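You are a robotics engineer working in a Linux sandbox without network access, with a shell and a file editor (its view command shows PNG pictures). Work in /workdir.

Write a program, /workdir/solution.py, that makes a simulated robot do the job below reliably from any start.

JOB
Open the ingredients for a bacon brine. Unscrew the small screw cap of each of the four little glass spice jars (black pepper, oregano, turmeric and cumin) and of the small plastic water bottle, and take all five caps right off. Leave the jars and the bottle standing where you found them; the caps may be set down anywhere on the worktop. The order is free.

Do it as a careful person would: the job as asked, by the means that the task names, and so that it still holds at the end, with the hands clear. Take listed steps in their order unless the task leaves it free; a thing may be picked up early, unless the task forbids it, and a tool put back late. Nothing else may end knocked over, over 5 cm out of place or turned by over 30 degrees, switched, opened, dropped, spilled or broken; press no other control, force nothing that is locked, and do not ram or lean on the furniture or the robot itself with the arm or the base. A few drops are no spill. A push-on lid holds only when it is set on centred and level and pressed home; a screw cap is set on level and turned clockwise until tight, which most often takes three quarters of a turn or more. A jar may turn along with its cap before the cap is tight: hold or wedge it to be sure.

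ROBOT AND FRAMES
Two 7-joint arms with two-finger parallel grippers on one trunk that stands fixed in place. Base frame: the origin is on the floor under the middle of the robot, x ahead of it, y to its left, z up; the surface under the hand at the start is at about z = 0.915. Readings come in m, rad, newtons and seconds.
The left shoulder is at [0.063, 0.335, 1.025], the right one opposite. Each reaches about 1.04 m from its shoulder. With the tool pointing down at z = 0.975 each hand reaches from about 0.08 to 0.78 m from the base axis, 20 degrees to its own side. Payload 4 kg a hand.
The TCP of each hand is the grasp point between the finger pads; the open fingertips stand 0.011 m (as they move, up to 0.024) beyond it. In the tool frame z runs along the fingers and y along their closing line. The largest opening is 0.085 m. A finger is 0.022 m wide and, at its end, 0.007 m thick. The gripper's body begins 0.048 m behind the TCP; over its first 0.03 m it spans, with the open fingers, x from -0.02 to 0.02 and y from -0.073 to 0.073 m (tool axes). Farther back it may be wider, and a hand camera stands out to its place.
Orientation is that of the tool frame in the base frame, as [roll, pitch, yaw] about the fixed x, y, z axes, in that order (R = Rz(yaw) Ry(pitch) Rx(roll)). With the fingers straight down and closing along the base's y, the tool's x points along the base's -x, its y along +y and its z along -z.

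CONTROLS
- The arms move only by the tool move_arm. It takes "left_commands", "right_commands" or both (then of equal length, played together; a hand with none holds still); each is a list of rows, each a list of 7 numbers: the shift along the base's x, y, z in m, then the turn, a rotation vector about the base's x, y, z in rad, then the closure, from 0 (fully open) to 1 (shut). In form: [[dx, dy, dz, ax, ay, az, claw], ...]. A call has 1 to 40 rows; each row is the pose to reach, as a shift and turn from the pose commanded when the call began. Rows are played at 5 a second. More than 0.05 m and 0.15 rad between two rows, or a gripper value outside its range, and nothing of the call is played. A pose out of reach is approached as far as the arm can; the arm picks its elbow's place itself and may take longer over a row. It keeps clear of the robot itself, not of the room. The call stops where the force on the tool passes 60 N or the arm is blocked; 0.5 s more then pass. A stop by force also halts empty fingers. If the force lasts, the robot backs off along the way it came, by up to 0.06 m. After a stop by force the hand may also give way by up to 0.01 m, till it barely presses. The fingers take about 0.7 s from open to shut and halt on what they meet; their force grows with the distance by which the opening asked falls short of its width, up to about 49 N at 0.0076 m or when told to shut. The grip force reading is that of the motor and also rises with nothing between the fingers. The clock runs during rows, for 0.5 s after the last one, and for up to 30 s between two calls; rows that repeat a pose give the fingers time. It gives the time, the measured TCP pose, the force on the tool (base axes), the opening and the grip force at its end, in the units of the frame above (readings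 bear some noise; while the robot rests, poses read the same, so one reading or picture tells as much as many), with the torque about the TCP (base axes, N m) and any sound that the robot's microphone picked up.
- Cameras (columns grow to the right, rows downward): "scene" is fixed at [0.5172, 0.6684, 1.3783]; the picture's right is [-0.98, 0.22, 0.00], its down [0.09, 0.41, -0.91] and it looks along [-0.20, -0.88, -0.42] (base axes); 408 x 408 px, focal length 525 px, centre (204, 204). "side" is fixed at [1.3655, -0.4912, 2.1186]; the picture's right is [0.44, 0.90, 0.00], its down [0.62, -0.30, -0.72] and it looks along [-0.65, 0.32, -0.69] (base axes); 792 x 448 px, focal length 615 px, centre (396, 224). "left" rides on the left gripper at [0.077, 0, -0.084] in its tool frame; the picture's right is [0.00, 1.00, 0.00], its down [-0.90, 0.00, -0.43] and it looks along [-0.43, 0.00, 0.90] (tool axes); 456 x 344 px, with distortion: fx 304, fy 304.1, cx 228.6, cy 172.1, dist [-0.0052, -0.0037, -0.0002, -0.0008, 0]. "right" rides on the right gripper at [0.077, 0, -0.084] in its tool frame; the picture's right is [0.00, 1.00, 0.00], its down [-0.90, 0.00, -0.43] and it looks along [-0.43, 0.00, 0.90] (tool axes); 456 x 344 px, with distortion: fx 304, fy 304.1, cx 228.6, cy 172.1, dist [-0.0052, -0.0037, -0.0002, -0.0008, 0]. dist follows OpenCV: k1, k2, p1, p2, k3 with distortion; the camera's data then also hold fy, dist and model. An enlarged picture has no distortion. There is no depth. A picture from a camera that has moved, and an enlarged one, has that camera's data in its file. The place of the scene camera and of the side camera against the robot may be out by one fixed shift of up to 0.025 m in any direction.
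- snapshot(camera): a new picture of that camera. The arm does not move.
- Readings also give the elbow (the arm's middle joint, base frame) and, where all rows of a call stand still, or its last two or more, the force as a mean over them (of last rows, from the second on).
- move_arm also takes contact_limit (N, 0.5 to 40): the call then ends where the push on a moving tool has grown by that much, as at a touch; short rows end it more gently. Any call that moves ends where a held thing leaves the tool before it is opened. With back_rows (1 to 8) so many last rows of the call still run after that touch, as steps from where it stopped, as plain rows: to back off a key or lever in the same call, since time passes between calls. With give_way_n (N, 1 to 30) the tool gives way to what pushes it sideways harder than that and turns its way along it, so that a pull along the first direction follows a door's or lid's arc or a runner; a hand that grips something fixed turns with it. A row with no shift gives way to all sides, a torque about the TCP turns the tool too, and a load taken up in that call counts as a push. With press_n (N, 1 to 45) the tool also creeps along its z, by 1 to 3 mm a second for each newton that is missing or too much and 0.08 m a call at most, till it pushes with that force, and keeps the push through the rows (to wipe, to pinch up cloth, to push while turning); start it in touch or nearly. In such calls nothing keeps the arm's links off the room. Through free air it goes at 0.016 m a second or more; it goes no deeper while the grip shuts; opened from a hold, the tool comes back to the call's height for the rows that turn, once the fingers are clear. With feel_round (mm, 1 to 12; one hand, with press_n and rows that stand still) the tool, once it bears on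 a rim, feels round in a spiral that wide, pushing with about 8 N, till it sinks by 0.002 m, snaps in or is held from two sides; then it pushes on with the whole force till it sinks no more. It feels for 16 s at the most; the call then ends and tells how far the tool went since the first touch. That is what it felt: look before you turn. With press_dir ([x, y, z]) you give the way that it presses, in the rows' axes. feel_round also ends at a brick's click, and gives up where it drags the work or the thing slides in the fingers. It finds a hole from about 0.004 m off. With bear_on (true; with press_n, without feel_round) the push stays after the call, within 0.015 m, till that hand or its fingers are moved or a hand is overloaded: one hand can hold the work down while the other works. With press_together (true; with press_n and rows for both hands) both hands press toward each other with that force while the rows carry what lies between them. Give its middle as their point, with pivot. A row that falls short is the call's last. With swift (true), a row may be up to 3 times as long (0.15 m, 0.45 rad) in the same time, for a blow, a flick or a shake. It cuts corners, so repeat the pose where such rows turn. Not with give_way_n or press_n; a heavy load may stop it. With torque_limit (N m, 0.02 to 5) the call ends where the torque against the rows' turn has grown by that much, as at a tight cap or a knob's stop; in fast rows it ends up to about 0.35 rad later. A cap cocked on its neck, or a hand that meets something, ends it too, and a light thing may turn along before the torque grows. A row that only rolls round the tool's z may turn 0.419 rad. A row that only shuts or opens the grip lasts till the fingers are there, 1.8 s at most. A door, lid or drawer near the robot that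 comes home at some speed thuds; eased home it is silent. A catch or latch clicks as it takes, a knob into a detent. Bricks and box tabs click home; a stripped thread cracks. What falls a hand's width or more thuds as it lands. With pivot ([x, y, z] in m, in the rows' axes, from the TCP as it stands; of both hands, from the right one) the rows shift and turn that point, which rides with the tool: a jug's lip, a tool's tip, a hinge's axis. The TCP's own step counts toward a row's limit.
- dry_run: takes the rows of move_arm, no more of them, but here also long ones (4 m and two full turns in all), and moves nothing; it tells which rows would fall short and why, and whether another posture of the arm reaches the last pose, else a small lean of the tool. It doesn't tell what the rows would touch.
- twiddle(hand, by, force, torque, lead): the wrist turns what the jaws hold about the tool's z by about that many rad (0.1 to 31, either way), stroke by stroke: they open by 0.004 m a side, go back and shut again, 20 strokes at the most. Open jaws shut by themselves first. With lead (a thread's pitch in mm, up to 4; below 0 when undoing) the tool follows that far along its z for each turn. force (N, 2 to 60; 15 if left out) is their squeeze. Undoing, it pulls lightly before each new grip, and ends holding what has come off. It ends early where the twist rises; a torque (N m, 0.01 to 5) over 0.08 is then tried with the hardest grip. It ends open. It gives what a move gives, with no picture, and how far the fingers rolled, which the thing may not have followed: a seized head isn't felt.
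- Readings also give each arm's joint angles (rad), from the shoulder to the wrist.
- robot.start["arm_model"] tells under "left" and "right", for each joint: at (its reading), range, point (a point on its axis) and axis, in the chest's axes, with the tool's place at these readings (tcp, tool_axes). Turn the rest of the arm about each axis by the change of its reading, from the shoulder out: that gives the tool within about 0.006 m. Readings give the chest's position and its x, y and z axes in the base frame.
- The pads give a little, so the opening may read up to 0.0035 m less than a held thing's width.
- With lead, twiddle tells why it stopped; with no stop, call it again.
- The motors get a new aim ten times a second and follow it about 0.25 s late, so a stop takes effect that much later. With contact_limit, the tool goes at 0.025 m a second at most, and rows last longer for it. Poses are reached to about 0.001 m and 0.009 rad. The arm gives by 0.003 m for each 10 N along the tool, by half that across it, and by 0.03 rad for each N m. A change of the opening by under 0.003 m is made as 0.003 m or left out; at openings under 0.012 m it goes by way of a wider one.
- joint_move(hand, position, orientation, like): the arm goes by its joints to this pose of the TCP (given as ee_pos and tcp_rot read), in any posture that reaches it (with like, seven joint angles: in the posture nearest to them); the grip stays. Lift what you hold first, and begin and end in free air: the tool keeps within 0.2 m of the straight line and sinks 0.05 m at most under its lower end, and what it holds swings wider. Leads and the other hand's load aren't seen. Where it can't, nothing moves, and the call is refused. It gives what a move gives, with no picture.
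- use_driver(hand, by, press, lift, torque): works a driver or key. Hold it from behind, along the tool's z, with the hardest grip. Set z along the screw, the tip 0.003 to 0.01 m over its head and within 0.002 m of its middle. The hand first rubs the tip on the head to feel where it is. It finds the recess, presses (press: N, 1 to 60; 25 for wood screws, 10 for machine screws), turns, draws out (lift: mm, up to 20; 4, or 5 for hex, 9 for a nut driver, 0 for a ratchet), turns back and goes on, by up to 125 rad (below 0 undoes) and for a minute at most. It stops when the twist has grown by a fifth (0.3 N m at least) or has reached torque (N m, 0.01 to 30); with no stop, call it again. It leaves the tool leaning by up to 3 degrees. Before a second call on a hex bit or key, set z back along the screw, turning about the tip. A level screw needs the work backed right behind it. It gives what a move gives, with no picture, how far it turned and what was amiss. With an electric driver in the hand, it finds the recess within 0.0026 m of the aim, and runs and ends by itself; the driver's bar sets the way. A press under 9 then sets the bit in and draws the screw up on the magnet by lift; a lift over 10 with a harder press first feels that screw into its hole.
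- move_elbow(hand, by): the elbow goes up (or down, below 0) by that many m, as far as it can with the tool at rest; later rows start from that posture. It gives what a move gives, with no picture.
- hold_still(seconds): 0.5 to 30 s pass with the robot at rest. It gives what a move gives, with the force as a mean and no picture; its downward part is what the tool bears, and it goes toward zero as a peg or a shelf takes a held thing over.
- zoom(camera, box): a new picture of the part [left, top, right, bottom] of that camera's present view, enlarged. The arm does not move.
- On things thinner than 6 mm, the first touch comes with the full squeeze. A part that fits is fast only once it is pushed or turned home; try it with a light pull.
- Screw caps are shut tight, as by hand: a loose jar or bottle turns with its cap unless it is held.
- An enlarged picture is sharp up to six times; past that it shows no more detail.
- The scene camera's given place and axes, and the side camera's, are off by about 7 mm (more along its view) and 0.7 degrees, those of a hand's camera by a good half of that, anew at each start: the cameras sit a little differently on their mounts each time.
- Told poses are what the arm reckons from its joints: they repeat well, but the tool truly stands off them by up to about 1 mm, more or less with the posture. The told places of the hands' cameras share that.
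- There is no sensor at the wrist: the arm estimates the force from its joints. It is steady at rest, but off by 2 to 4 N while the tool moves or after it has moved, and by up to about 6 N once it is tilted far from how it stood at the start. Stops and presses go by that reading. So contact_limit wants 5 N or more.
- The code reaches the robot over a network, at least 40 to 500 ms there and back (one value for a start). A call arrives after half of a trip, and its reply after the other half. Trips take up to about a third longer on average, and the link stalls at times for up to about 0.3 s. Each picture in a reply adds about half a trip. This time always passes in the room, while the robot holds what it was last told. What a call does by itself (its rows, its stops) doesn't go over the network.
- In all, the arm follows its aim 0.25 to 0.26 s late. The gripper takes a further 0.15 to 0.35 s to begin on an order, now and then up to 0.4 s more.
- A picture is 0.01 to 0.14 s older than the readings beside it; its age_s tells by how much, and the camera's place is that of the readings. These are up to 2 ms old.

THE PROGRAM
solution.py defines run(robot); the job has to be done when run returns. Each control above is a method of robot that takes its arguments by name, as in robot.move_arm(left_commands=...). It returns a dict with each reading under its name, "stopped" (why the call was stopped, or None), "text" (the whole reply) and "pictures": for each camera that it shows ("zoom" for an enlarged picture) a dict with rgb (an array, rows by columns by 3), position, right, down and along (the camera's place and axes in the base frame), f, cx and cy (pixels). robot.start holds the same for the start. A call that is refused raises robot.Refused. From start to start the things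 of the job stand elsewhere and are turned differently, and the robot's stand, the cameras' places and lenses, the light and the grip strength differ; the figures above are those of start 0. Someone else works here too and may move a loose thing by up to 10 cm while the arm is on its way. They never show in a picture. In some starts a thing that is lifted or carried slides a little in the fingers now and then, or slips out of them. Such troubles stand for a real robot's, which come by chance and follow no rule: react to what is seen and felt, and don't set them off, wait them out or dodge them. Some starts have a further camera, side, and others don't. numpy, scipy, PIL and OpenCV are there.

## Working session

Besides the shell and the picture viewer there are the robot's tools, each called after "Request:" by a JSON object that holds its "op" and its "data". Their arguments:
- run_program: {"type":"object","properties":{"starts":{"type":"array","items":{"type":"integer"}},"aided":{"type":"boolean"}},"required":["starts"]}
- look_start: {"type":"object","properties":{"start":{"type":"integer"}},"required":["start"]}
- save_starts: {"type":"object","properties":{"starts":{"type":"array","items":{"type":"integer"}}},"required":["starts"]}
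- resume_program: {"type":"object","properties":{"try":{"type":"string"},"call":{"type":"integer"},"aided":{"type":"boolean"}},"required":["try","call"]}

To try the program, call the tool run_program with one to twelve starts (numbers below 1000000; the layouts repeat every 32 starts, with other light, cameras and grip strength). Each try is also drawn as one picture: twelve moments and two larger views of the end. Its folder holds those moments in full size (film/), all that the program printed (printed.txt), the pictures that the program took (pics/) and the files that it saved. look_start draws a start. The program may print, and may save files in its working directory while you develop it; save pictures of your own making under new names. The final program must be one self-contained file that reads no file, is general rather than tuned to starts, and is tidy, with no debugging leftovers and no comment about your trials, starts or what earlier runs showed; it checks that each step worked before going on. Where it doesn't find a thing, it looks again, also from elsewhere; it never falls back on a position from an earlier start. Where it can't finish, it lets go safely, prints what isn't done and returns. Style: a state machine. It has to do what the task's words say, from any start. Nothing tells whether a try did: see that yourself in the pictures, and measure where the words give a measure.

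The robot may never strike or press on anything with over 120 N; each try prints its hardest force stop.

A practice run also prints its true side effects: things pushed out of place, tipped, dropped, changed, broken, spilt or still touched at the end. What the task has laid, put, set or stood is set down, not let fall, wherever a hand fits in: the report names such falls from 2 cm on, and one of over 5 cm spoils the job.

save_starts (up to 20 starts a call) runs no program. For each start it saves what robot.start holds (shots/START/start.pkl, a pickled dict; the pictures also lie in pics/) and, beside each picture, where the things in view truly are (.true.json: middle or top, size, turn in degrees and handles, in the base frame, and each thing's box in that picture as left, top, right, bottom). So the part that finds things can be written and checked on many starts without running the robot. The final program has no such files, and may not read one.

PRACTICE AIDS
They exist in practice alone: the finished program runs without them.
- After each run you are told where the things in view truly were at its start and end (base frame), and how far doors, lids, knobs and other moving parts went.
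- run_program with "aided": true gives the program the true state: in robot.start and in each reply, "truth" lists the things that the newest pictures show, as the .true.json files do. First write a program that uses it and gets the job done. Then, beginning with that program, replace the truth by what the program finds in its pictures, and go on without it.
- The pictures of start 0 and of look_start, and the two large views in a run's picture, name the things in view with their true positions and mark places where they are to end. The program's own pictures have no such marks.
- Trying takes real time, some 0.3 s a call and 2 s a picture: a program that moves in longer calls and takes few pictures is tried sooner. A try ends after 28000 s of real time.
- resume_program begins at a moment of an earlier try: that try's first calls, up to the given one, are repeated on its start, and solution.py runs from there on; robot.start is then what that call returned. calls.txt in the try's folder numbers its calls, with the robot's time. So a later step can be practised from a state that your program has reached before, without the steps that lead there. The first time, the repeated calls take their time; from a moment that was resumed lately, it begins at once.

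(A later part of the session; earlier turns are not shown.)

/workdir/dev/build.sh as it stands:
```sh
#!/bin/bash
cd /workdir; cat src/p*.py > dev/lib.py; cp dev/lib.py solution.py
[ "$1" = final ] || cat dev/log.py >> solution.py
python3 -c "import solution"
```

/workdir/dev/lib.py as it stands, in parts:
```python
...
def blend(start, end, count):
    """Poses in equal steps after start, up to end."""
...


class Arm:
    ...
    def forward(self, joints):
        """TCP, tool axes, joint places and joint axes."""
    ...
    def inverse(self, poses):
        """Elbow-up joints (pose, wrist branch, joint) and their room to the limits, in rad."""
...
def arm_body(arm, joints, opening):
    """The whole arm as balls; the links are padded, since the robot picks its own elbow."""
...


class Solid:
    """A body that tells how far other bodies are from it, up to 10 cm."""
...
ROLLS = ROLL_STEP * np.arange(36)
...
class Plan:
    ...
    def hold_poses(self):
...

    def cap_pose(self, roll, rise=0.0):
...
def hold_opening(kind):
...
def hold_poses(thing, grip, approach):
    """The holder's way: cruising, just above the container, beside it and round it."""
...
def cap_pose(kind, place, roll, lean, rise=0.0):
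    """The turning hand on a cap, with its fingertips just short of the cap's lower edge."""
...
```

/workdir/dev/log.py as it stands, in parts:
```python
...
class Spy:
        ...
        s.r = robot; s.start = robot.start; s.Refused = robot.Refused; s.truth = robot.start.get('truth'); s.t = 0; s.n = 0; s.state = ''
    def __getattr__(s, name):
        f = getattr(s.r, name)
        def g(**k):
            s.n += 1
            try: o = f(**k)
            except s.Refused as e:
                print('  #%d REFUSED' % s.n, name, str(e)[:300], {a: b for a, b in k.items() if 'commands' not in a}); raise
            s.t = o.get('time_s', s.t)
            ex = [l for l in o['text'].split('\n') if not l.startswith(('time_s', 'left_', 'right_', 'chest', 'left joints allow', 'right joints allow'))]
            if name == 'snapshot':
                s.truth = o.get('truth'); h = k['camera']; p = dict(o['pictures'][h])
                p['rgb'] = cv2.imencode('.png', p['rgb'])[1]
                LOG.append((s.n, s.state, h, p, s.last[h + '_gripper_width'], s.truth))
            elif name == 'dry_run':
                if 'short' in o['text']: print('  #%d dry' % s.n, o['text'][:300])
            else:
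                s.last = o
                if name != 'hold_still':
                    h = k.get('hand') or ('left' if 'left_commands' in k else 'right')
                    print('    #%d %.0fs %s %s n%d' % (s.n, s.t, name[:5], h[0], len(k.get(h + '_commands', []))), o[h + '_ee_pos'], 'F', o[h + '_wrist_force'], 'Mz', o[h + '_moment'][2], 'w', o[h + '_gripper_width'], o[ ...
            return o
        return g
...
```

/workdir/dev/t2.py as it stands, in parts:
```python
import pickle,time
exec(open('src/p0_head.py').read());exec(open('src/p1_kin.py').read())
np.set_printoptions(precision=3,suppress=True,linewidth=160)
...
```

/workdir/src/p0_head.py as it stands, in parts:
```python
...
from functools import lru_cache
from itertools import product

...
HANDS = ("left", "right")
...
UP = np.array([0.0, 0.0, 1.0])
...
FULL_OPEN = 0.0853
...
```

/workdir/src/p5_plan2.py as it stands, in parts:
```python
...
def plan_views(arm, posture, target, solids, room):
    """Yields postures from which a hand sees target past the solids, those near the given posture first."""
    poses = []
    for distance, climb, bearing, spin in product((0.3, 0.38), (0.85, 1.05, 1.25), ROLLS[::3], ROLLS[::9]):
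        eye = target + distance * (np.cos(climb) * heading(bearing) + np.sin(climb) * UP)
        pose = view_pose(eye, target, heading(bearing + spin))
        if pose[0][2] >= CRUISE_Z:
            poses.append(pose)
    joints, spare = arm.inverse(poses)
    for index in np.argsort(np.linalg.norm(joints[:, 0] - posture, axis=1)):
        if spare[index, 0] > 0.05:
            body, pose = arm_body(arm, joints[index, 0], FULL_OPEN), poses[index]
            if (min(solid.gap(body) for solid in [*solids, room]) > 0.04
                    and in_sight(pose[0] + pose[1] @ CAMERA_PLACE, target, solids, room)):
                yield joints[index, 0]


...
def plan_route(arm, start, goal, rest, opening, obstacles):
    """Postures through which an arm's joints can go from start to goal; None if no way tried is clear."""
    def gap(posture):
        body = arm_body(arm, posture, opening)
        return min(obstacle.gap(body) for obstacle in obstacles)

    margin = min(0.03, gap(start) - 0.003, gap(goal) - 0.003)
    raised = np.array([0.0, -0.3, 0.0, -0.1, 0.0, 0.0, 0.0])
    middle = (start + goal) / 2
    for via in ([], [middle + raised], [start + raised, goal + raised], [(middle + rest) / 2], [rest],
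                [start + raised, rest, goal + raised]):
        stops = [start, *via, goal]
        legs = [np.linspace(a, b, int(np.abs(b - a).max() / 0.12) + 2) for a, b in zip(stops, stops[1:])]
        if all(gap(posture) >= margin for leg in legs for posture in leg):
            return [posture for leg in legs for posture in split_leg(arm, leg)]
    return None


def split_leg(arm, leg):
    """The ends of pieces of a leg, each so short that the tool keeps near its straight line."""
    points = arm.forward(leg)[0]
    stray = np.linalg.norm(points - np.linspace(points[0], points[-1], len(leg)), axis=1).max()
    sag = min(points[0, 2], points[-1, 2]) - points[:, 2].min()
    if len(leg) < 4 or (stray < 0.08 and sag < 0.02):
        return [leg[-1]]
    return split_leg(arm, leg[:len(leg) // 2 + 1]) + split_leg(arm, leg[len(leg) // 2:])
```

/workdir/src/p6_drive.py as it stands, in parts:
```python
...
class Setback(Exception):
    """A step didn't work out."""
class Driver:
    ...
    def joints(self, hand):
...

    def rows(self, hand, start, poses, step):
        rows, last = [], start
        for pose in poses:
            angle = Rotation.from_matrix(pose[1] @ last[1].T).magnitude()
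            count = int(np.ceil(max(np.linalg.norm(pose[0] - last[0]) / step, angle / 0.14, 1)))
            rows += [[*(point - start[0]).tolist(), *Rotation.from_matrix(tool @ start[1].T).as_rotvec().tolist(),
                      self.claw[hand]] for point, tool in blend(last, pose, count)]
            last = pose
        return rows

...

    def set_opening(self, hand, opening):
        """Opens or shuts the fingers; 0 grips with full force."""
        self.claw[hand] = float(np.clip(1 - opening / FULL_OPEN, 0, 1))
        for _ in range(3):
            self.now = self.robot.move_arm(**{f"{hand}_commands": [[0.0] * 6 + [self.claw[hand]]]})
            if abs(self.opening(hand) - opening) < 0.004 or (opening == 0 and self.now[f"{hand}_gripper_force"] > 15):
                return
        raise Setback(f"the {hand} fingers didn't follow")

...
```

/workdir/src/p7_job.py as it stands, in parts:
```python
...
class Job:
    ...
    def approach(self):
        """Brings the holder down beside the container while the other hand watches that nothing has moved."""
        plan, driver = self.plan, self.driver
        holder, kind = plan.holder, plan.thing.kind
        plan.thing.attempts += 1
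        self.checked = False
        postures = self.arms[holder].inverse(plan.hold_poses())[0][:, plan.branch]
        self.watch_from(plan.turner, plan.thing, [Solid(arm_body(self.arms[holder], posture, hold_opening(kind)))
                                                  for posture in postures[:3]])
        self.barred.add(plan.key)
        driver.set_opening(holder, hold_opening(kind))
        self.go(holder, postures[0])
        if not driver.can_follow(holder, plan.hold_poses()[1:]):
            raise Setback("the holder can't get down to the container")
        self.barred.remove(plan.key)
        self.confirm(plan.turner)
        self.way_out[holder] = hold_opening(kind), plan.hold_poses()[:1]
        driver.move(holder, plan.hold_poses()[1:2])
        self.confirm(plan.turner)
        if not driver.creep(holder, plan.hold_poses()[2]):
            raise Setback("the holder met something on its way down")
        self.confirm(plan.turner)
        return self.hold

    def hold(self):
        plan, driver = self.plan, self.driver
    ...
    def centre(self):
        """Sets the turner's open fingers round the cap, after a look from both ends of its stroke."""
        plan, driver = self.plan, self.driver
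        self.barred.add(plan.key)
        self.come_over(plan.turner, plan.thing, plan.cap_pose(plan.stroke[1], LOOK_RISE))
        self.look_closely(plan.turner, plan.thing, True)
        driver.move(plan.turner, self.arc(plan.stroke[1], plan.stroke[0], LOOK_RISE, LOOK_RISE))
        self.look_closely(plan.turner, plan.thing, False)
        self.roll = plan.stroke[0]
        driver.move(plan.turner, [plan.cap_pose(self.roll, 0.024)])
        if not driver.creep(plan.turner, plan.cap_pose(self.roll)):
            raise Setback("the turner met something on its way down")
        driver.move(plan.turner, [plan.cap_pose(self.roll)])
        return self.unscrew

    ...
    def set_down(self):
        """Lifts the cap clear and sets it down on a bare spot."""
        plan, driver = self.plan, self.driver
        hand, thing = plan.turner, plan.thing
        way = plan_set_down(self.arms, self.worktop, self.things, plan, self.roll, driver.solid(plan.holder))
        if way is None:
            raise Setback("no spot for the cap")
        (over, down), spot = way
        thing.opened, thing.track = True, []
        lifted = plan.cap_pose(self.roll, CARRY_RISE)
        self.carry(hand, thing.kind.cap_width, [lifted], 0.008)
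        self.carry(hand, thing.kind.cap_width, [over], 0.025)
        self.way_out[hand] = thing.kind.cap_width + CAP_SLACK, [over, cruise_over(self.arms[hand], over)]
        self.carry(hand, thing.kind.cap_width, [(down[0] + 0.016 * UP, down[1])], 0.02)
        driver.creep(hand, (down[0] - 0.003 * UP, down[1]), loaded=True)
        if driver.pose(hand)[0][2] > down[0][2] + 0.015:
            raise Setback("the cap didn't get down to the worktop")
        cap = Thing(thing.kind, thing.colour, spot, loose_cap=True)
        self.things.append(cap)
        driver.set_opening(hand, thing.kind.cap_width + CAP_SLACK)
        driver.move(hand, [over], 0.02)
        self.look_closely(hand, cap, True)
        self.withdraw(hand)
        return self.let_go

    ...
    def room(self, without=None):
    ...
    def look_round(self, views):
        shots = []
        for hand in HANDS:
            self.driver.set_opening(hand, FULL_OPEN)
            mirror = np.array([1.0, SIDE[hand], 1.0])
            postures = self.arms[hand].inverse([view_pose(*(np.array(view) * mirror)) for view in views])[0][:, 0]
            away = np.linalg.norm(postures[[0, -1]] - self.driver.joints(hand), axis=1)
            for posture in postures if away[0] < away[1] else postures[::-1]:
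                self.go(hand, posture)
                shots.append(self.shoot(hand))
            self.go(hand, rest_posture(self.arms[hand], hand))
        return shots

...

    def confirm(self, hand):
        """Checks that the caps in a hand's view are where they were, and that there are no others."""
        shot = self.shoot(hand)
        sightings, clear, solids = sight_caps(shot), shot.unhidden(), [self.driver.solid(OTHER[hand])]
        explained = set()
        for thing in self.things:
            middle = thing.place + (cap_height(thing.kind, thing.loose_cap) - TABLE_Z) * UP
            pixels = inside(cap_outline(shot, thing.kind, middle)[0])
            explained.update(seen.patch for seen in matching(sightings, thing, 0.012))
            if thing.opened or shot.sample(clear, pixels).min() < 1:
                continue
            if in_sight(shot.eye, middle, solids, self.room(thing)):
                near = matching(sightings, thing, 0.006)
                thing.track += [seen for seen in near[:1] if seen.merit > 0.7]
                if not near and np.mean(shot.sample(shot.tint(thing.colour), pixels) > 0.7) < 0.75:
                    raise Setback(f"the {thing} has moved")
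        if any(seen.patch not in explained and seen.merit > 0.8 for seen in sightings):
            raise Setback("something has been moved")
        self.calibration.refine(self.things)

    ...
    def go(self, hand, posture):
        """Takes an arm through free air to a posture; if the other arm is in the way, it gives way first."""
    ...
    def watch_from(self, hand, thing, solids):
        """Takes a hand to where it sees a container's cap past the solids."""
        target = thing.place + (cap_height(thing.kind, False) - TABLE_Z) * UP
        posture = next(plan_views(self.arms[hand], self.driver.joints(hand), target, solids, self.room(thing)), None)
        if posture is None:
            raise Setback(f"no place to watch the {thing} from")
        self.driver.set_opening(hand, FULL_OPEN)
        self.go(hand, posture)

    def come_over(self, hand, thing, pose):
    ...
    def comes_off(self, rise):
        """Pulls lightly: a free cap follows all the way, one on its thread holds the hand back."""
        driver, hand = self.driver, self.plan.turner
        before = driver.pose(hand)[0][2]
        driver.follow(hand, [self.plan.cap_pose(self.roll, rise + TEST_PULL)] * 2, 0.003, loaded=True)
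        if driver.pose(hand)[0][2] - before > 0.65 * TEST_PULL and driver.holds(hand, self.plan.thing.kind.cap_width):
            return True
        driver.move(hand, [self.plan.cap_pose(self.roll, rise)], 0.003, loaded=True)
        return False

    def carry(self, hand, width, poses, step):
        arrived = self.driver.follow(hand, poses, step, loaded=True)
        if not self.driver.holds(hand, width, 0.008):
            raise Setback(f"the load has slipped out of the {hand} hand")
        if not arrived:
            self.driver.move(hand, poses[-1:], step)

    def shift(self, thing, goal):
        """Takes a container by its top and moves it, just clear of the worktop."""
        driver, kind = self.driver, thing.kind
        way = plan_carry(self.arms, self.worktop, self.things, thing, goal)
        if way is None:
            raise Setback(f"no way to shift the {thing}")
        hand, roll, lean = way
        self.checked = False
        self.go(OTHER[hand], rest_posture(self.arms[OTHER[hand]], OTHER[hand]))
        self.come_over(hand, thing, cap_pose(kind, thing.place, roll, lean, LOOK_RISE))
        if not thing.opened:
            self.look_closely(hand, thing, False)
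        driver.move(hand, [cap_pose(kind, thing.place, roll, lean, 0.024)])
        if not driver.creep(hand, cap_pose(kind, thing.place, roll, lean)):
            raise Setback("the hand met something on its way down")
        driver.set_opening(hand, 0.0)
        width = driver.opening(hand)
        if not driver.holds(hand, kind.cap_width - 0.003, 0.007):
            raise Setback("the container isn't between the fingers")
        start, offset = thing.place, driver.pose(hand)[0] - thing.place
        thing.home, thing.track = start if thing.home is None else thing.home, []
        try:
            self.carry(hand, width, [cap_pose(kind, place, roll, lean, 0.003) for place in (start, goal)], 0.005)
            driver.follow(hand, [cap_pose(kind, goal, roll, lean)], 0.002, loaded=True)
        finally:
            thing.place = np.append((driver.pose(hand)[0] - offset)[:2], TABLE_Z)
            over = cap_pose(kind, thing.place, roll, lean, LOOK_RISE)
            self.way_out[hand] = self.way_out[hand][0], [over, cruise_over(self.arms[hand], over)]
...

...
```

```bash
cd /workdir; python3 - <<'EOF'
import re
def sub(path, a, b):
    s = open(path).read()
    assert s.count(a) == 1, (path, a, s.count(a))
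    open(path, 'w').write(s.replace(a, b))
P='src/p6_drive.py'
s=open(P).read()
i=s.index('    def rows(self'); j=s.index('    def set_opening')
s=s[:i]+'''    def rows(self, hand, poses, step):
        start = last = self.aim[hand]
        rows = []
        for pose in poses:
            angle = Rotation.from_matrix(pose[1] @ last[1].T).magnitude()
            count = int(np.ceil(max(np.linalg.norm(pose[0] - last[0]) / step, angle / 0.14, 1)))
            rows += [[*(point - start[0]).tolist(), *Rotation.from_matrix(tool @ start[1].T).as_rotvec().tolist(),
                      self.claw[hand]] for point, tool in blend(last, pose, count)]
            last = pose
        return rows

    def is_at(self, hand, pose, tolerance):
        point, tool = self.pose(hand)
        return (np.linalg.norm(point - pose[0]) < tolerance
                and Rotation.from_matrix(tool @ pose[1].T).magnitude() < 12 * tolerance)

    def can_follow(self, hand, poses):
        reply = self.robot.dry_run(**{f"{hand}_commands": self.rows(hand, poses, 0.045)[:40]})
        return not any("fall short" in key for key in reply)

    def follow(self, hand, poses, step=0.035, **limits):
        """Sends a hand through poses and tells whether all its rows were played in full."""
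        rows = self.rows(hand, poses, step)
        if len(rows) > 40:
            poses = poses if len(poses) > 1 else blend(self.aim[hand], poses[0], 2)
            return all(self.follow(hand, part, step, **limits)
                       for part in (poses[:len(poses) // 2], poses[len(poses) // 2:]))
        self.now = self.robot.move_arm(**{f"{hand}_commands": rows}, **limits)
        played = not (self.now["stopped"] or any("out of reach" in key for key in self.now))
        self.aim[hand] = poses[-1] if played else self.pose(hand)
        return played

    def move(self, hand, poses, step=0.035, loaded=False):
        """Takes a hand through poses. Under load it may stand a little off; free, that is made up for."""
        played = self.follow(hand, poses, step)
        if played and not loaded and not self.is_at(hand, poses[-1], 0.0025):
            self.aim[hand] = self.pose(hand)
            played = self.follow(hand, poses[-1:], step)
        if not (played and self.is_at(hand, poses[-1], 0.008 if loaded else 0.004)):
            raise Setback(f"the {hand} hand didn't get where it was sent ({self.now['stopped'] or 'out of reach'})")

    def creep(self, hand, pose):
        """Moves slowly and stops at a touch. A stop that doesn't recur was only the force estimate's drift."""
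        for _ in range(3):
            before = self.pose(hand)[0]
            if self.follow(hand, [pose], 0.005, contact_limit=8.0) or self.is_at(hand, (before, pose[1]), 0.004):
                break
        return self.is_at(hand, pose, 0.003)

    def travel(self, hand, postures):
        """Goes by the joints through postures."""
        for posture in postures:
            point, tool = (part[0] for part in self.arms[hand].forward(posture)[:2])
            self.now = self.robot.joint_move(hand=hand, position=point.tolist(), like=posture.tolist(),
                                             orientation=Rotation.from_matrix(tool).as_euler("xyz").tolist())
            self.aim[hand] = point, tool
            if self.now["stopped"] or not self.is_at(hand, (point, tool), 0.01):
                self.aim[hand] = self.pose(hand)
                raise Setback(f"the {hand} arm was held up ({self.now['stopped']})")

'''+s[j:]
open(P,'w').write(s)
P='src/p7_job.py'
sub(P,'''        postures = self.arms[holder].inverse(plan.hold_poses())[0][:, plan.branch]
        self.watch_from(plan.turner, plan.thing, [Solid(arm_body(self.arms[holder], posture, hold_opening(kind)))
                                                  for posture in postures[:3]])
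''','''        postures = self.arms[holder].inverse(plan.hold_poses())[0][:, plan.branch]
''')
sub(P,'''        self.barred.remove(plan.key)
        self.confirm(plan.turner)
        self.way_out[holder] = hold_opening(kind), plan.hold_poses()[:1]
        driver.move(holder, plan.hold_poses()[1:2])
        self.confirm(plan.turner)
        if not driver.creep(holder, plan.hold_poses()[2]):
            raise Setback("the holder met something on its way down")
        self.confirm(plan.turner)
''','''        self.barred.remove(plan.key)
        self.way_out[holder] = hold_opening(kind), plan.hold_poses()[:1]
        self.watch_from(plan.turner, plan.thing, [Solid(arm_body(self.arms[holder], posture, hold_opening(kind)))
                                                  for posture in postures[:3]])
        self.confirm()
        driver.move(holder, plan.hold_poses()[1:2])
        self.confirm()
        if not driver.creep(holder, plan.hold_poses()[2]):
            raise Setback("the holder met something on its way down")
        self.confirm()
''')
sub(P,'''    def confirm(self, hand):
        """Checks that the caps in a hand's view are where they were, and that there are no others."""
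''','''    def confirm(self):
        for hand in HANDS:
            self.confirm_from(hand)

    def confirm_from(self, hand):
        """Checks that the caps in a hand's view are where they were, and that there are no others."""
''')
sub(P,'''        posture = next(plan_views(self.arms[hand], self.driver.joints(hand), target, solids, self.room(thing)), None)
        if posture is None:
            raise Setback(f"no place to watch the {thing} from")
        self.driver.set_opening(hand, FULL_OPEN)
        self.go(hand, posture)
''','''        self.driver.set_opening(hand, FULL_OPEN)
        for posture in islice(plan_views(self.arms[hand], self.driver.joints(hand), target, solids, self.room(thing)), 5):
            route = self.route(hand, posture)
            if route:
                return self.driver.travel(hand, route)
''')
sub(P,'''        driver.move(plan.turner, [plan.cap_pose(self.roll)])
        return self.unscrew''','''        driver.move(plan.turner, [plan.cap_pose(self.roll)])
        return self.unscrew''')
sub(P,"driver.creep(hand, (down[0] - 0.003 * UP, down[1]), loaded=True)","driver.creep(hand, (down[0] - 0.002 * UP, down[1]))")
sub(P,"* 2, 0.003, loaded=True)","* 2, 0.003)")
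sub(P,"self.driver.follow(hand, poses, step, loaded=True)","self.driver.follow(hand, poses, step)")
sub(P,"self.driver.move(hand, poses[-1:], step)","self.driver.move(hand, poses[-1:], step, loaded=True)")
sub(P,"lean)], 0.002, loaded=True)","lean)], 0.002)")
sub('src/p0_head.py',"from itertools import product","from itertools import islice, product")
P='src/p5_plan2.py'
sub(P,"product((0.3, 0.38), (0.85, 1.05, 1.25), ROLLS[::3], ROLLS[::9])","product((0.32, 0.4, 0.48), (0.7, 0.9, 1.1, 1.3), ROLLS[::3], ROLLS[::9])")
sub(P,'''    if len(leg) < 4 or (stray < 0.08 and sag < 0.02):
        return [leg[-1]]
    return split_leg(arm, leg[:len(leg) // 2 + 1]) + split_leg(arm, leg[len(leg) // 2:])
''','''    bent = [index for index in range(1, len(leg) - 1) if abs(leg[index, 5]) > 0.3]
    if not bent or (stray < 0.1 and sag < 0.02):
        return [leg[-1]]
    cut = min(bent, key=lambda index: abs(index - len(leg) / 2))
    return split_leg(arm, leg[:cut + 1]) + split_leg(arm, leg[cut:])
''')
sub(P,'''    """The ends of pieces of a leg, each so short that the tool keeps near its straight line."""''','''    """Cuts a leg into pieces on which the tool keeps near a straight line; no piece ends with a straight wrist."""''')
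sub(P,"        if all(gap(posture) >= margin for leg in legs for posture in leg):","        if (all(abs(posture[5]) > 0.3 for posture in via)\n                and all(gap(posture) >= margin for leg in legs for posture in leg)):")
# log truth moves
P='dev/log.py'
sub(P,"                s.truth = o.get('truth'); h","                s.note(o.get('truth')); s.truth = o.get('truth'); h")
sub(P,"    def __getattr__","""    def note(s, truth):
        for t in truth or []:
            if t['name'] == 'lid': continue
            c = np.array(t['centre']); seen = s.__dict__.setdefault('seen', [])
            if not any(np.linalg.norm(c - p) < 0.004 for p in seen):
                seen.append(c); print('  TRUTH at #%d' % s.n, t['name'], c, t.get('yaw'))
    def __getattr__""")
sub(P,"('EXTRA ' + str(ex)[:400]) if ex else '')","('EXTRA ' + str(ex)[:400]) if ex else '', o['stopped'] or '')")
EOF
dev/build.sh
```

```text
(no output)
```

Request:
{"op": "run_program", "data": {"starts": [1,2,3,5,7,12], "aided": true}}

```text
start 1: the program ran to its end; ended at 1243 s after 560 calls; force stops 0; side effects: none; picture: runs/007_start1/film.png
truly, at the start (base frame, m): spice jar middle [0.504, -0.006, 0.965], turned 97.0 degrees; spice jar middle [0.467, 0.33, 0.965], turned 56.0 degrees; spice jar middle [0.387, 0.213, 0.965], turned 35.0 degrees; spice jar middle [0.32, -0.126, 0.965], turned 118.0 degrees; water bottle middle [0.514, -0.259, 1.021], turned 135.0 degrees; lid middle [0.32, -0.126, 1.009], turned 118.0 degrees; lid middle [0.387, 0.213, 1.009], turned 35.0 degrees; lid middle [0.514, -0.259, 1.125], turned 135.0 degrees; lid middle [0.504, -0.006, 1.009], turned 97.0 degrees; lid middle [0.467, 0.33, 1.009], turned 56.0 degrees
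truly, at the end (base frame, m): spice jar middle [0.504, -0.006, 0.965], turned 98.0 degrees; spice jar middle [0.467, 0.33, 0.965], turned 56.0 degrees; spice jar middle [0.384, 0.213, 0.965], turned 37.0 degrees; spice jar middle [0.32, -0.126, 0.965], turned 118.0 degrees; water bottle middle [0.514, -0.26, 1.021], turned 135.0 degrees; lid middle [0.474, 0.456, 0.924], turned 14.0 degrees; lid middle [0.413, -0.342, 0.921], turned 74.0 degrees
] Mz -0.01 w 0.0629 0.0 q [0.49, 0.56, -0.08, 1.95, -1.27, 0.94, -0.8]  
    #538 1185s move_ l n16 [0.3301, -0.0984, 1.2102] F [-0.9, 2.6, -0.5] Mz 0.24 w 0.0629 0.1 q [0.48, 0.22, -0.02, 1.49, -0.96, 1.37, -1.54]  
opened the spice jar with the yellow cap at [0.32, -0.13]
> choose t=1185 call 538
> survey t=1185 call 538
    #539 1186s move_ l n1 [0.3302, -0.0983, 1.21] F [-0.9, 2.7, -0.7] Mz 0.25 w 0.0849 0.0 q [0.47, 0.22, -0.02, 1.49, -0.96, 1.37, -1.54]  
    #540 1191s joint l n0 [0.3789, 0.2272, 1.3351] F [-0.7, 1.4, 0.6] Mz -0.26 w 0.0849 0.0 q [0.48, -0.12, -0.02, 1.12, 0.22, 1.75, -1.73]  
    #543 1200s joint l n0 [0.4149, 0.3378, 1.3769] F [-1.5, 1.7, 0.7] Mz -0.18 w 0.0849 0.0 q [-0.08, -0.17, 0.0, 1.09, -0.07, 1.62, 0.05]  
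    #546 1207s joint l n0 [0.3842, 0.2421, 1.3248] F [-0.8, 0.4, 2.0] Mz -0.15 w 0.0849 0.1 q [0.1, -0.11, 0.06, 1.14, -0.25, 1.75, 1.49]  
    #549 1212s joint l n0 [0.4196, 0.4207, 1.36] F [0.7, 2.1, 0.9] Mz -0.23 w 0.0849 0.0 q [-0.76, -0.26, 0.0, 1.41, -0.65, 1.41, 0.81]  
    #550 1214s move_ r n1 [0.3955, -0.1907, 1.2096] F [0.8, 0.2, -0.9] Mz 0.02 w 0.0853 0.1 q [0.34, 0.15, -0.07, 1.17, 0.01, 1.83, 1.17]  
    #551 1216s joint r n0 [0.3843, -0.2426, 1.3253] F [-0.8, 0.0, -1.4] Mz -0.2 w 0.0853 0.0 q [0.03, -0.11, 0.01, 1.14, -0.26, 1.75, 1.5]  
    #554 1224s joint r n0 [0.4146, -0.3374, 1.3775] F [0.5, 0.5, -2.2] Mz -0.21 w 0.0853 0.0 q [-0.12, -0.17, -0.03, 1.09, -0.07, 1.62, 0.06]  
    #557 1232s joint r n0 [0.3787, -0.2267, 1.3352] F [0.9, 0.0, -0.3] Mz 0.03 w 0.0853 0.1 q [0.49, -0.12, -0.02, 1.12, 0.22, 1.74, -1.74]  
    #560 1243s joint r n0 [0.4201, -0.4199, 1.3604] F [0.4, 1.9, -1.3] Mz -0.38 w 0.0853 0.0 q [-0.74, -0.26, 0.02, 1.4, -0.63, 1.41, 0.79]  
   found spice jar orange [0.5963 0.0267] loose  5
   found spice jar yellow [ 0.3959 -0.1901] loose  4
   found water bottle yellow [ 0.415 -0.342] loose  4
   found spice jar green [0.583  0.2121] loose  4
   found spice jar yellow [0.4718 0.4549] loose  2
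   found spice jar yellow [ 0.3189 -0.1263]  open 0
   found spice jar yellow [0.4665 0.3292]  open 0
   found water bottle yellow [ 0.5137 -0.2595]  open 0
   found spice jar orange [ 0.5042 -0.0073]  open 0
   found spice jar green [0.3836 0.2128]  open 0
   cal {'left': array([ 0.0009,  0.0042, -0.0021, -0.0064, -0.0027, -0.0055]), 'right': array([-0.0036, -0.0007,  0.0087,  0.0093, -0.0001, -0.0121])}
> choose t=1243 call 560
> finish t=1243 call 560
All five caps are off and lie on the worktop.

start 2: the program ran to its end; ended at 821 s after 408 calls; force stops 0; side effects: none; picture: runs/007_start2/film.png
truly, at the start (base frame, m): spice jar middle [0.644, -0.048, 0.965], turned -58.0 degrees; spice jar middle [0.594, 0.296, 0.965], turned -94.0 degrees; spice jar middle [0.548, 0.084, 0.965], turned -44.0 degrees; spice jar middle [0.602, -0.166, 0.965], turned 111.0 degrees; water bottle middle [0.662, -0.264, 1.021], turned -161.0 degrees; lid middle [0.548, 0.084, 1.009], turned -44.0 degrees; lid middle [0.602, -0.166, 1.009], turned 111.0 degrees; lid middle [0.662, -0.264, 1.125], turned -161.0 degrees; lid middle [0.594, 0.296, 1.009], turned -94.0 degrees; lid middle [0.644, -0.048, 1.009], turned -58.0 degrees
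truly, at the end (base frame, m): spice jar middle [0.644, -0.048, 0.965], turned -58.0 degrees; spice jar middle [0.594, 0.296, 0.965], turned -94.0 degrees; spice jar middle [0.548, 0.086, 0.965], turned -44.0 degrees; spice jar middle [0.602, -0.164, 0.965], turned 113.0 degrees; water bottle middle [0.663, -0.263, 1.021], turned -161.0 degrees
=761 call 384
> survey t=761 call 384
    #385 763s move_ l n1 [0.6697, 0.3594, 1.2103] F [1.4, 1.1, -1.2] Mz -0.05 w 0.0853 0.0 q [-0.03, 0.51, 0.07, 0.7, -0.05, 1.57, -1.15]  
    #386 765s joint l n0 [0.4336, 0.2786, 1.462] F [1.0, 1.2, -1.6] Mz -0.31 w 0.0853 0.1 q [0.21, -0.11, 0.01, 0.82, 0.08, 1.65, -1.44]  
    #387 767s joint l n0 [0.3783, 0.2262, 1.3342] F [0.4, 1.5, -0.8] Mz -0.09 w 0.0853 0.0 q [0.48, -0.13, -0.03, 1.12, 0.22, 1.74, -1.73]  
    #390 775s joint l n0 [0.4149, 0.338, 1.3769] F [-0.6, 0.9, -3.1] Mz -0.38 w 0.0853 0.0 q [-0.06, -0.18, 0.01, 1.09, -0.06, 1.61, 0.05]  
    #393 782s joint l n0 [0.3846, 0.2424, 1.3249] F [2.4, 1.3, -1.8] Mz -0.03 w 0.0853 0.1 q [0.04, -0.11, 0.01, 1.14, -0.26, 1.76, 1.5]  
    #396 786s joint l n0 [0.4193, 0.4202, 1.3605] F [-0.2, -0.1, -4.1] Mz -0.3 w 0.0853 0.0 q [-0.76, -0.27, 0.01, 1.41, -0.64, 1.41, 0.81]  
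    #397 788s move_ r n1 [0.5708, 0.2837, 1.2098] F [-1.4, -1.5, -3.5] Mz -0.08 w 0.0853 0.2 q [1.06, 0.57, -0.01, 1.25, -1.74, -0.53, 1.59]  
    #398 792s joint r n0 [0.5542, 0.1473, 1.4221] F [0.0, -1.1, -0.9] Mz -0.01 w 0.0853 0.0 q [0.54, 0.23, -0.01, 1.2, -1.0, 0.61, 1.55]  
    #399 796s joint r n0 [0.3839, -0.2422, 1.3251] F [-0.1, -1.4, -1.1] Mz 0.08 w 0.0853 0.0 q [0.07, -0.11, 0.04, 1.14, -0.26, 1.75, 1.5]  
    #402 803s joint r n0 [0.4151, -0.3375, 1.377] F [-1.6, -0.6, -4.0] Mz -0.13 w 0.0853 0.1 q [-0.09, -0.17, -0.01, 1.08, -0.06, 1.62, 0.05]  
    #405 811s joint r n0 [0.3783, -0.2268, 1.3347] F [0.2, -0.5, -1.4] Mz -0.05 w 0.0853 0.0 q [0.41, -0.12, -0.08, 1.12, 0.22, 1.74, -1.73]  
    #408 821s joint r n0 [0.4198, -0.4199, 1.3603] F [-3.1, -1.0, -4.8] Mz -0.1 w 0.0853 0.0 q [-0.74, -0.26, 0.01, 1.4, -0.64, 1.41, 0.8]  
   found spice jar orange [ 0.7208 -0.1108] loose  4
   found spice jar yellow [ 0.4787 -0.0605] loose  3
   found spice jar yellow [0.6699 0.3605] loose  2
   found water bottle yellow [ 0.6877 -0.3859] loose  2
   found water bottle green [0.5982 0.0018] loose  3
   found spice jar yellow [0.5934 0.2951]  open 0
   found spice jar yellow [ 0.6015 -0.1637]  open 0
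   found spice jar green [0.5478 0.086 ]  open 0
   found spice jar orange [ 0.6442 -0.0478]  open 0
   found water bottle yellow [ 0.6645 -0.2605]  open 0
   cal {'left': array([ 0.0045, -0.0007,  0.0089, -0.0022, -0.003 , -0.0031]), 'right': array([-0.0021, -0.002 , -0.0013,  0.0018, -0.0033, -0.0063])}
> choose t=821 call 408
> finish t=821 call 408
All five caps are off and lie on the worktop.

start 3: the program ran to its end; ended at 759 s after 381 calls; force stops 0; side effects: none; picture: runs/007_start3/film.png
truly, at the start (base frame, m): spice jar middle [0.37, -0.058, 0.965], turned -88.0 degrees; spice jar middle [0.38, 0.169, 0.965], turned 88.0 degrees; spice jar middle [0.469, 0.082, 0.965], turned -127.0 degrees; spice jar middle [0.561, -0.125, 0.965], turned 83.0 degrees; water bottle middle [0.496, -0.311, 1.021], turned -88.0 degrees; lid middle [0.38, 0.169, 1.009], turned 88.0 degrees; lid middle [0.496, -0.311, 1.125], turned -88.0 degrees; lid middle [0.469, 0.082, 1.009], turned -127.0 degrees; lid middle [0.37, -0.058, 1.009], turned -88.0 degrees; lid middle [0.561, -0.125, 1.009], turned 83.0 degrees
truly, at the end (base frame, m): spice jar middle [0.37, -0.058, 0.965], turned -88.0 degrees; spice jar middle [0.379, 0.169, 0.965], turned 87.0 degrees; spice jar middle [0.469, 0.083, 0.965], turned -126.0 degrees; spice jar middle [0.561, -0.125, 0.965], turned 84.0 degrees; water bottle middle [0.495, -0.312, 1.021], turned -89.0 degrees; lid middle [0.512, -0.41, 0.921], turned -149.0 degrees
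338, 1.2103] F [-0.7, 0.8, 0.9] Mz 0.2 w 0.0625 0.1 q [1.61, 0.88, 1.03, 0.94, 0.5, 1.23, -1.39]  
opened the spice jar with the yellow cap at [0.56, -0.12]
> choose t=705 call 358
> survey t=705 call 358
    #359 706s move_ l n1 [0.5368, -0.1339, 1.2104] F [-0.9, 0.9, 0.8] Mz 0.18 w 0.0851 0.1 q [1.61, 0.88, 1.03, 0.94, 0.5, 1.23, -1.4]  
    #360 709s joint l n0 [0.5468, 0.098, 1.2258] F [0.5, 0.0, 2.2] Mz 0.08 w 0.0851 0.0 q [1.06, 0.37, 0.5, 1.04, 0.38, 1.48, -1.58]  
    #361 711s joint l n0 [0.3788, 0.2265, 1.3351] F [1.5, 0.2, 0.5] Mz 0.01 w 0.0851 0.2 q [0.48, -0.12, -0.03, 1.12, 0.23, 1.75, -1.74]  
    #364 719s joint l n0 [0.415, 0.3377, 1.3772] F [1.9, -0.1, 1.3] Mz 0.09 w 0.0851 0.1 q [-0.08, -0.17, 0.0, 1.08, -0.06, 1.62, 0.04]  
    #367 726s joint l n0 [0.3848, 0.242, 1.3252] F [1.0, 0.4, 1.4] Mz -0.19 w 0.0851 0.1 q [0.11, -0.11, 0.07, 1.14, -0.26, 1.75, 1.49]  
    #370 730s joint l n0 [0.4203, 0.4207, 1.36] F [1.1, 1.0, 1.6] Mz -0.09 w 0.0851 0.0 q [-0.76, -0.26, 0.01, 1.4, -0.65, 1.42, 0.8]  
    #371 732s move_ r n1 [0.6246, -0.2371, 1.2099] F [0.4, 1.4, -0.5] Mz 0.15 w 0.0847 0.1 q [0.14, 0.52, -0.03, 0.66, 0.02, 1.72, 0.88]  
    #372 735s joint r n0 [0.3843, -0.2425, 1.3253] F [-0.1, -0.6, 0.2] Mz 0.2 w 0.0847 0.1 q [-0.03, -0.11, -0.04, 1.14, -0.27, 1.76, 1.5]  
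    #375 741s joint r n0 [0.4152, -0.3383, 1.3768] F [-1.6, 1.1, 0.6] Mz 0.01 w 0.0847 0.1 q [-0.12, -0.17, -0.02, 1.09, -0.07, 1.62, 0.06]  
    #378 749s joint r n0 [0.3791, -0.2266, 1.3353] F [-0.9, -0.3, -0.1] Mz 0.12 w 0.0847 0.0 q [0.49, -0.12, -0.02, 1.12, 0.23, 1.75, -1.73]  
    #381 759s joint r n0 [0.4203, -0.4199, 1.3599] F [-1.3, 0.8, 0.6] Mz -0.05 w 0.0847 0.0 q [-0.74, -0.26, 0.01, 1.4, -0.63, 1.41, 0.79]  
   found spice jar orange [ 0.4622 -0.026 ] loose  5
   found spice jar green [0.5624 0.0485] loose  5
   found spice jar yellow [0.4006 0.041 ] loose  5
   found spice jar yellow [ 0.6249 -0.2363] loose  3
   found water bottle yellow [ 0.5108 -0.4103] loose  2
   found spice jar yellow [ 0.5597 -0.1246]  open 0
   found water bottle yellow [ 0.4949 -0.312 ]  open 0
   found spice jar green [0.4682 0.0823]  open 0
   found spice jar yellow [0.3788 0.1683]  open 0
   found spice jar orange [ 0.369  -0.0596]  open 0
   cal {'left': array([ 0.0033,  0.0033,  0.0013, -0.0007, -0.0017,  0.0025]), 'right': array([-0.0017,  0.0023, -0.0004,  0.    ,  0.0036, -0.0069])}
> choose t=759 call 381
> finish t=759 call 381
All five caps are off and lie on the worktop.

start 5: the program ran to its end; ended at 969 s after 503 calls; force stops 0; side effects: none; picture: runs/007_start5/film.png
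truly, at the start (base frame, m): spice jar middle [0.553, 0.003, 0.965], turned 130.0 degrees; spice jar middle [0.424, 0.34, 0.965], turned 10.0 degrees; spice jar middle [0.429, 0.086, 0.965], turned -78.0 degrees; spice jar middle [0.419, -0.218, 0.965], turned -100.0 degrees; water bottle middle [0.611, -0.399, 1.021], turned -30.0 degrees; lid middle [0.429, 0.086, 1.009], turned -78.0 degrees; lid middle [0.419, -0.218, 1.009], turned -100.0 degrees; lid middle [0.424, 0.34, 1.009], turned 10.0 degrees; lid middle [0.553, 0.003, 1.009], turned 130.0 degrees; lid middle [0.611, -0.399, 1.125], turned -30.0 degrees
truly, at the end (base frame, m): spice jar middle [0.552, 0.004, 0.965], turned 131.0 degrees; spice jar middle [0.423, 0.342, 0.965], turned 11.0 degrees; spice jar middle [0.427, 0.086, 0.965], turned -76.0 degrees; spice jar middle [0.418, -0.219, 0.965], turned -100.0 degrees; water bottle middle [0.61, -0.4, 1.021], turned -30.0 degrees; lid middle [0.5, 0.406, 0.924], turned -30.0 degrees
truly, parts that move: disposer button slides from 0 (shut) to 6 (open) mm: -0 at the start, -0 to -0 on the way, -0 at the end
F [-1.4, 3.5, -0.9] Mz -0.02 w 0.0843 0.1 q [1.14, 0.84, 0.04, 0.75, 1.04, 0.65, -1.18]  
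opened the water bottle with the yellow cap at [0.61, -0.4]
> choose t=918 call 480
> survey t=918 call 480
    #481 919s move_ l n1 [0.583, -0.3848, 1.2101] F [-1.5, 4.1, -0.9] Mz -0.19 w 0.0843 0.0 q [1.14, 0.83, 0.05, 0.75, 1.05, 0.64, -1.18]  
    #482 921s joint l n0 [0.6106, -0.0037, 1.3168] F [0.2, 1.4, -0.9] Mz 0.12 w 0.0843 0.0 q [0.86, 0.35, 0.08, 0.94, 0.61, 1.19, -1.45]  
    #483 924s joint l n0 [0.3782, 0.2269, 1.3345] F [0.2, -0.4, 0.2] Mz 0.21 w 0.0843 0.1 q [0.5, -0.13, -0.02, 1.12, 0.23, 1.74, -1.74]  
    #486 931s joint l n0 [0.4146, 0.3377, 1.3773] F [-0.5, 1.6, 0.1] Mz -0.09 w 0.0843 0.0 q [-0.02, -0.17, 0.04, 1.09, -0.04, 1.61, 0.04]  
    #489 937s joint l n0 [0.3845, 0.242, 1.3251] F [-0.3, 0.8, 1.1] Mz 0.02 w 0.0843 0.1 q [0.09, -0.11, 0.05, 1.14, -0.25, 1.75, 1.49]  
    #492 941s joint l n0 [0.4198, 0.4204, 1.3603] F [-1.1, 1.9, -1.3] Mz 0.05 w 0.0843 0.0 q [-0.76, -0.26, 0.01, 1.4, -0.64, 1.42, 0.8]  
    #493 943s move_ r n1 [0.5816, -0.5286, 1.2104] F [0.0, -0.5, 0.1] Mz 0.1 w 0.0853 0.1 q [-0.43, 0.53, 0.01, 0.64, -0.13, 1.79, 0.57]  
    #494 946s joint r n0 [0.3845, -0.2417, 1.325] F [0.6, 1.5, -1.0] Mz 0.03 w 0.0853 0.2 q [0.03, -0.11, 0.0, 1.14, -0.26, 1.75, 1.5]  
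    #497 953s joint r n0 [0.4144, -0.3377, 1.3769] F [-0.8, 1.9, -1.1] Mz -0.12 w 0.0853 0.0 q [-0.13, -0.17, -0.04, 1.09, -0.08, 1.62, 0.07]  
    #500 960s joint r n0 [0.3788, -0.2267, 1.3356] F [0.3, 1.9, -0.2] Mz -0.08 w 0.0853 0.0 q [0.47, -0.12, -0.04, 1.11, 0.22, 1.75, -1.74]  
    #503 969s joint r n0 [0.42, -0.4201, 1.3605] F [-2.8, 2.5, -0.9] Mz -0.28 w 0.0853 0.1 q [-0.74, -0.27, 0.02, 1.41, -0.63, 1.4, 0.79]  
   found spice jar orange [ 0.6181 -0.1095] loose  4
   found spice jar yellow [ 0.5177 -0.2195] loose  4
   found spice jar green [0.4776 0.1735] loose  4
   found water bottle yellow [ 0.5888 -0.5306] loose  2
   found spice jar yellow [0.4997 0.409 ] loose  2
   found spice jar green [0.4279 0.0866]  open 0
   found water bottle yellow [ 0.6096 -0.3997]  open 0
   found spice jar orange [0.553  0.0029]  open 0
   found spice jar yellow [ 0.4177 -0.2195]  open 0
   found spice jar yellow [0.423  0.3427]  open 0
   cal {'left': array([-0.0021, -0.0022, -0.0051, -0.0004, -0.0041,  0.0038]), 'right': array([-0.0005, -0.0011,  0.0014, -0.0029,  0.0021, -0.0018])}
> choose t=969 call 503
> finish t=969 call 503
All five caps are off and lie on the worktop.

start 7: the program ran to its end; ended at 774 s after 419 calls; force stops 0; side effects: none; picture: runs/007_start7/film.png
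truly, at the start (base frame, m): spice jar middle [0.41, -0.06, 0.965], turned 26.0 degrees; spice jar middle [0.377, 0.237, 0.965], turned 58.0 degrees; spice jar middle [0.42, 0.129, 0.965], turned -142.0 degrees; spice jar middle [0.374, -0.237, 0.965], turned 132.0 degrees; water bottle middle [0.567, -0.4, 1.021], turned -29.0 degrees; lid middle [0.374, -0.237, 1.009], turned 132.0 degrees; lid middle [0.42, 0.129, 1.009], turned -142.0 degrees; lid middle [0.41, -0.06, 1.009], turned 26.0 degrees; lid middle [0.377, 0.237, 1.009], turned 58.0 degrees; lid middle [0.567, -0.4, 1.125], turned -29.0 degrees
truly, at the end (base frame, m): spice jar middle [0.41, -0.061, 0.965], turned 26.0 degrees; spice jar middle [0.375, 0.237, 0.965], turned 55.0 degrees; spice jar middle [0.42, 0.129, 0.965], turned -142.0 degrees; spice jar middle [0.374, -0.236, 0.965], turned 132.0 degrees; water bottle middle [0.569, -0.399, 1.021], turned -29.0 degrees
truly, parts that move: disposer button slides from 0 (shut) to 6 (open) mm: -0 at the start, -0 to -0 on the way, -0 at the end; soap pump slides from 0 (shut) to 14 (open) mm: -0 at the start, -0 to -0 on the way, -0 at the end
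31, -0.3836, 1.21] F [-1.9, 0.6, 0.1] Mz 0.38 w 0.0844 0.0 q [1.2, 0.78, 0.03, 0.86, 1.15, 0.68, -1.3]  
opened the water bottle with the yellow cap at [0.57, -0.4]
> choose t=723 call 396
> survey t=723 call 396
    #397 724s move_ l n1 [0.5424, -0.3844, 1.21] F [-2.3, 1.0, 0.1] Mz 0.35 w 0.0844 0.1 q [1.2, 0.78, 0.03, 0.86, 1.15, 0.68, -1.3]  
    #398 726s joint l n0 [0.5814, 0.0365, 1.3176] F [0.5, 0.6, 1.8] Mz 0.24 w 0.0844 0.0 q [0.83, 0.28, 0.02, 1.01, 0.64, 1.27, -1.54]  
    #399 729s joint l n0 [0.3782, 0.2269, 1.3346] F [0.1, 1.4, 3.2] Mz -0.03 w 0.0844 0.1 q [0.51, -0.13, -0.01, 1.13, 0.23, 1.74, -1.74]  
    #402 736s joint l n0 [0.415, 0.3376, 1.3768] F [-0.4, 0.2, 1.8] Mz 0.23 w 0.0844 0.0 q [-0.08, -0.17, -0.0, 1.09, -0.06, 1.61, 0.05]  
    #405 742s joint l n0 [0.3845, 0.2424, 1.3248] F [0.0, 1.9, -1.5] Mz 0.14 w 0.0844 0.1 q [0.09, -0.11, 0.06, 1.14, -0.26, 1.75, 1.49]  
    #408 746s joint l n0 [0.4198, 0.42, 1.3601] F [-0.7, 0.5, 2.9] Mz 0.14 w 0.0844 0.1 q [-0.76, -0.26, 0.0, 1.41, -0.64, 1.41, 0.8]  
    #409 748s move_ r n1 [0.546, -0.5258, 1.2097] F [-0.1, 2.5, 0.2] Mz -0.06 w 0.0852 0.0 q [-0.4, 0.49, -0.02, 0.69, 0.01, 1.85, 0.73]  
    #410 751s joint r n0 [0.3844, -0.242, 1.3253] F [0.5, 1.9, 1.7] Mz -0.1 w 0.0852 0.0 q [0.03, -0.11, 0.0, 1.14, -0.26, 1.76, 1.5]  
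    #413 757s joint r n0 [0.4147, -0.3374, 1.3769] F [1.6, 3.4, 3.3] Mz -0.49 w 0.0852 0.1 q [-0.08, -0.17, -0.01, 1.09, -0.06, 1.62, 0.05]  
    #416 764s joint r n0 [0.3793, -0.2265, 1.3344] F [1.1, 1.4, 3.4] Mz -0.14 w 0.0852 0.0 q [0.44, -0.12, -0.07, 1.12, 0.22, 1.74, -1.73]  
    #419 774s joint r n0 [0.4201, -0.42, 1.3598] F [2.9, 3.0, 3.4] Mz -0.44 w 0.0852 0.0 q [-0.74, -0.26, 0.02, 1.41, -0.64, 1.4, 0.8]  
   found spice jar orange [ 0.4883 -0.1246] loose  4
   found spice jar yellow [ 0.4747 -0.2353] loose  4
   found spice jar green [0.5131 0.0954] loose  5
   found spice jar yellow [0.5232 0.1826] loose  4
   found water bottle yellow [ 0.5498 -0.5256] loose  2
   found spice jar green [0.4193 0.1288]  open 0
   found water bottle yellow [ 0.5687 -0.3976]  open 0
   found spice jar yellow [ 0.3741 -0.2357]  open 0
   found spice jar yellow [0.3746 0.2379]  open 0
   found spice jar orange [ 0.4109 -0.0598]  open 0
   cal {'left': array([ 0.0036, -0.0032,  0.0093, -0.0001,  0.0057, -0.0005]), 'right': array([ 0.0015, -0.0002, -0.0051, -0.0032,  0.001 , -0.0043])}
> choose t=774 call 419
> finish t=774 call 419
All five caps are off and lie on the worktop.

start 12: the program ran to its end; ended at 1003 s after 433 calls; force stops 0; side effects: none; picture: runs/007_start12/film.png
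truly, at the start (base frame, m): spice jar middle [0.498, -0.082, 0.965], turned -34.0 degrees; spice jar middle [0.559, 0.116, 0.965], turned 147.0 degrees; spice jar middle [0.586, 0.043, 0.965], turned 6.0 degrees; spice jar middle [0.613, -0.192, 0.965], turned 163.0 degrees; water bottle middle [0.584, -0.377, 1.021], turned 35.0 degrees; lid middle [0.559, 0.116, 1.009], turned 147.0 degrees; lid middle [0.498, -0.082, 1.009], turned -34.0 degrees; lid middle [0.586, 0.043, 1.009], turned 6.0 degrees; lid middle [0.584, -0.377, 1.125], turned 35.0 degrees; lid middle [0.613, -0.192, 1.009], turned 163.0 degrees
truly, at the end (base frame, m): spice jar middle [0.497, -0.084, 0.965], turned -35.0 degrees; spice jar middle [0.557, 0.115, 0.965], turned 146.0 degrees; spice jar middle [0.585, 0.044, 0.965], turned 6.0 degrees; spice jar middle [0.612, -0.193, 0.965], turned 163.0 degrees; water bottle middle [0.584, -0.377, 1.021], turned 35.0 degrees
llow cap at [0.61, -0.19]
> choose t=929 call 409
> survey t=929 call 409
    #410 930s move_ l n1 [0.586, -0.1926, 1.2102] F [0.7, 0.3, 1.4] Mz -0.12 w 0.0851 0.1 q [1.27, 0.67, 0.25, 1.08, -1.98, -1.03, 1.56]  
    #411 935s joint r n0 [0.4196, -0.42, 1.3604] F [1.6, 1.4, -0.4] Mz 0.2 w 0.0504 0.0 q [-0.76, -0.27, 0.0, 1.41, -0.64, 1.41, 0.8]  
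    #412 940s joint l n0 [0.6221, -0.1341, 1.4882] F [4.6, 1.3, -0.1] Mz -0.5 w 0.0851 0.0 q [0.64, 0.28, 0.1, 1.11, -1.1, 0.35, 1.52]  
    #413 945s joint l n0 [0.3845, 0.2418, 1.3249] F [1.4, 1.5, 0.8] Mz 0.08 w 0.0851 0.1 q [0.09, -0.11, 0.05, 1.14, -0.25, 1.75, 1.48]  
    #416 953s joint l n0 [0.4149, 0.3375, 1.377] F [-1.0, -0.6, -1.1] Mz 0.25 w 0.0851 0.0 q [-0.08, -0.17, -0.0, 1.09, -0.06, 1.62, 0.05]  
    #419 962s joint l n0 [0.3788, 0.2263, 1.335] F [-0.1, 0.9, 1.1] Mz 0.15 w 0.0851 0.0 q [0.49, -0.12, -0.02, 1.12, 0.22, 1.74, -1.74]  
    #422 972s joint l n0 [0.4197, 0.4199, 1.3603] F [0.8, -0.2, 0.8] Mz 0.06 w 0.0851 0.1 q [-0.75, -0.26, 0.01, 1.4, -0.63, 1.41, 0.79]  
    #423 974s move_ r n1 [0.4199, -0.42, 1.3603] F [1.7, 0.8, 0.2] Mz 0.17 w 0.0851 0.0 q [-0.76, -0.27, 0.0, 1.41, -0.64, 1.41, 0.8]  
    #424 977s joint r n0 [0.3846, -0.2422, 1.325] F [1.6, 0.5, 0.4] Mz 0.17 w 0.0851 0.1 q [-0.01, -0.11, -0.03, 1.13, -0.26, 1.76, 1.5]  
    #427 984s joint r n0 [0.4146, -0.3382, 1.3765] F [1.0, 0.3, 1.1] Mz 0.3 w 0.0851 0.1 q [-0.1, -0.17, -0.01, 1.09, -0.07, 1.62, 0.06]  
    #430 993s joint r n0 [0.3786, -0.2267, 1.3346] F [1.8, 0.9, 0.4] Mz 0.2 w 0.0851 0.0 q [0.48, -0.12, -0.03, 1.12, 0.22, 1.74, -1.74]  
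    #433 1003s joint r n0 [0.4198, -0.4203, 1.3601] F [2.5, 1.0, 1.0] Mz 0.23 w 0.0851 0.2 q [-0.76, -0.26, 0.0, 1.4, -0.64, 1.41, 0.8]  
   found spice jar orange [0.4659 0.07  ] loose  5
   found spice jar yellow [ 0.6276 -0.0915] loose  5
   found spice jar green [0.4087 0.229 ] loose  4
   found spice jar yellow [0.3926 0.1143] loose  3
   found water bottle yellow [ 0.5597 -0.5071] loose  2
   found spice jar yellow [ 0.6109 -0.1913]  open 0
   found spice jar yellow [0.5565 0.1152]  open 0
   found water bottle yellow [ 0.5826 -0.3776]  open 0
   found spice jar orange [ 0.4961 -0.0848]  open 0
   found spice jar green [0.5836 0.0428]  open 0
   cal {'left': array([-0.    , -0.0008,  0.003 ,  0.0001, -0.0063, -0.007 ]), 'right': array([-0.0008,  0.0016, -0.0021, -0.0008,  0.0002,  0.0162])}
> choose t=1003 call 433
> finish t=1003 call 433
All five caps are off and lie on the worktop.
```

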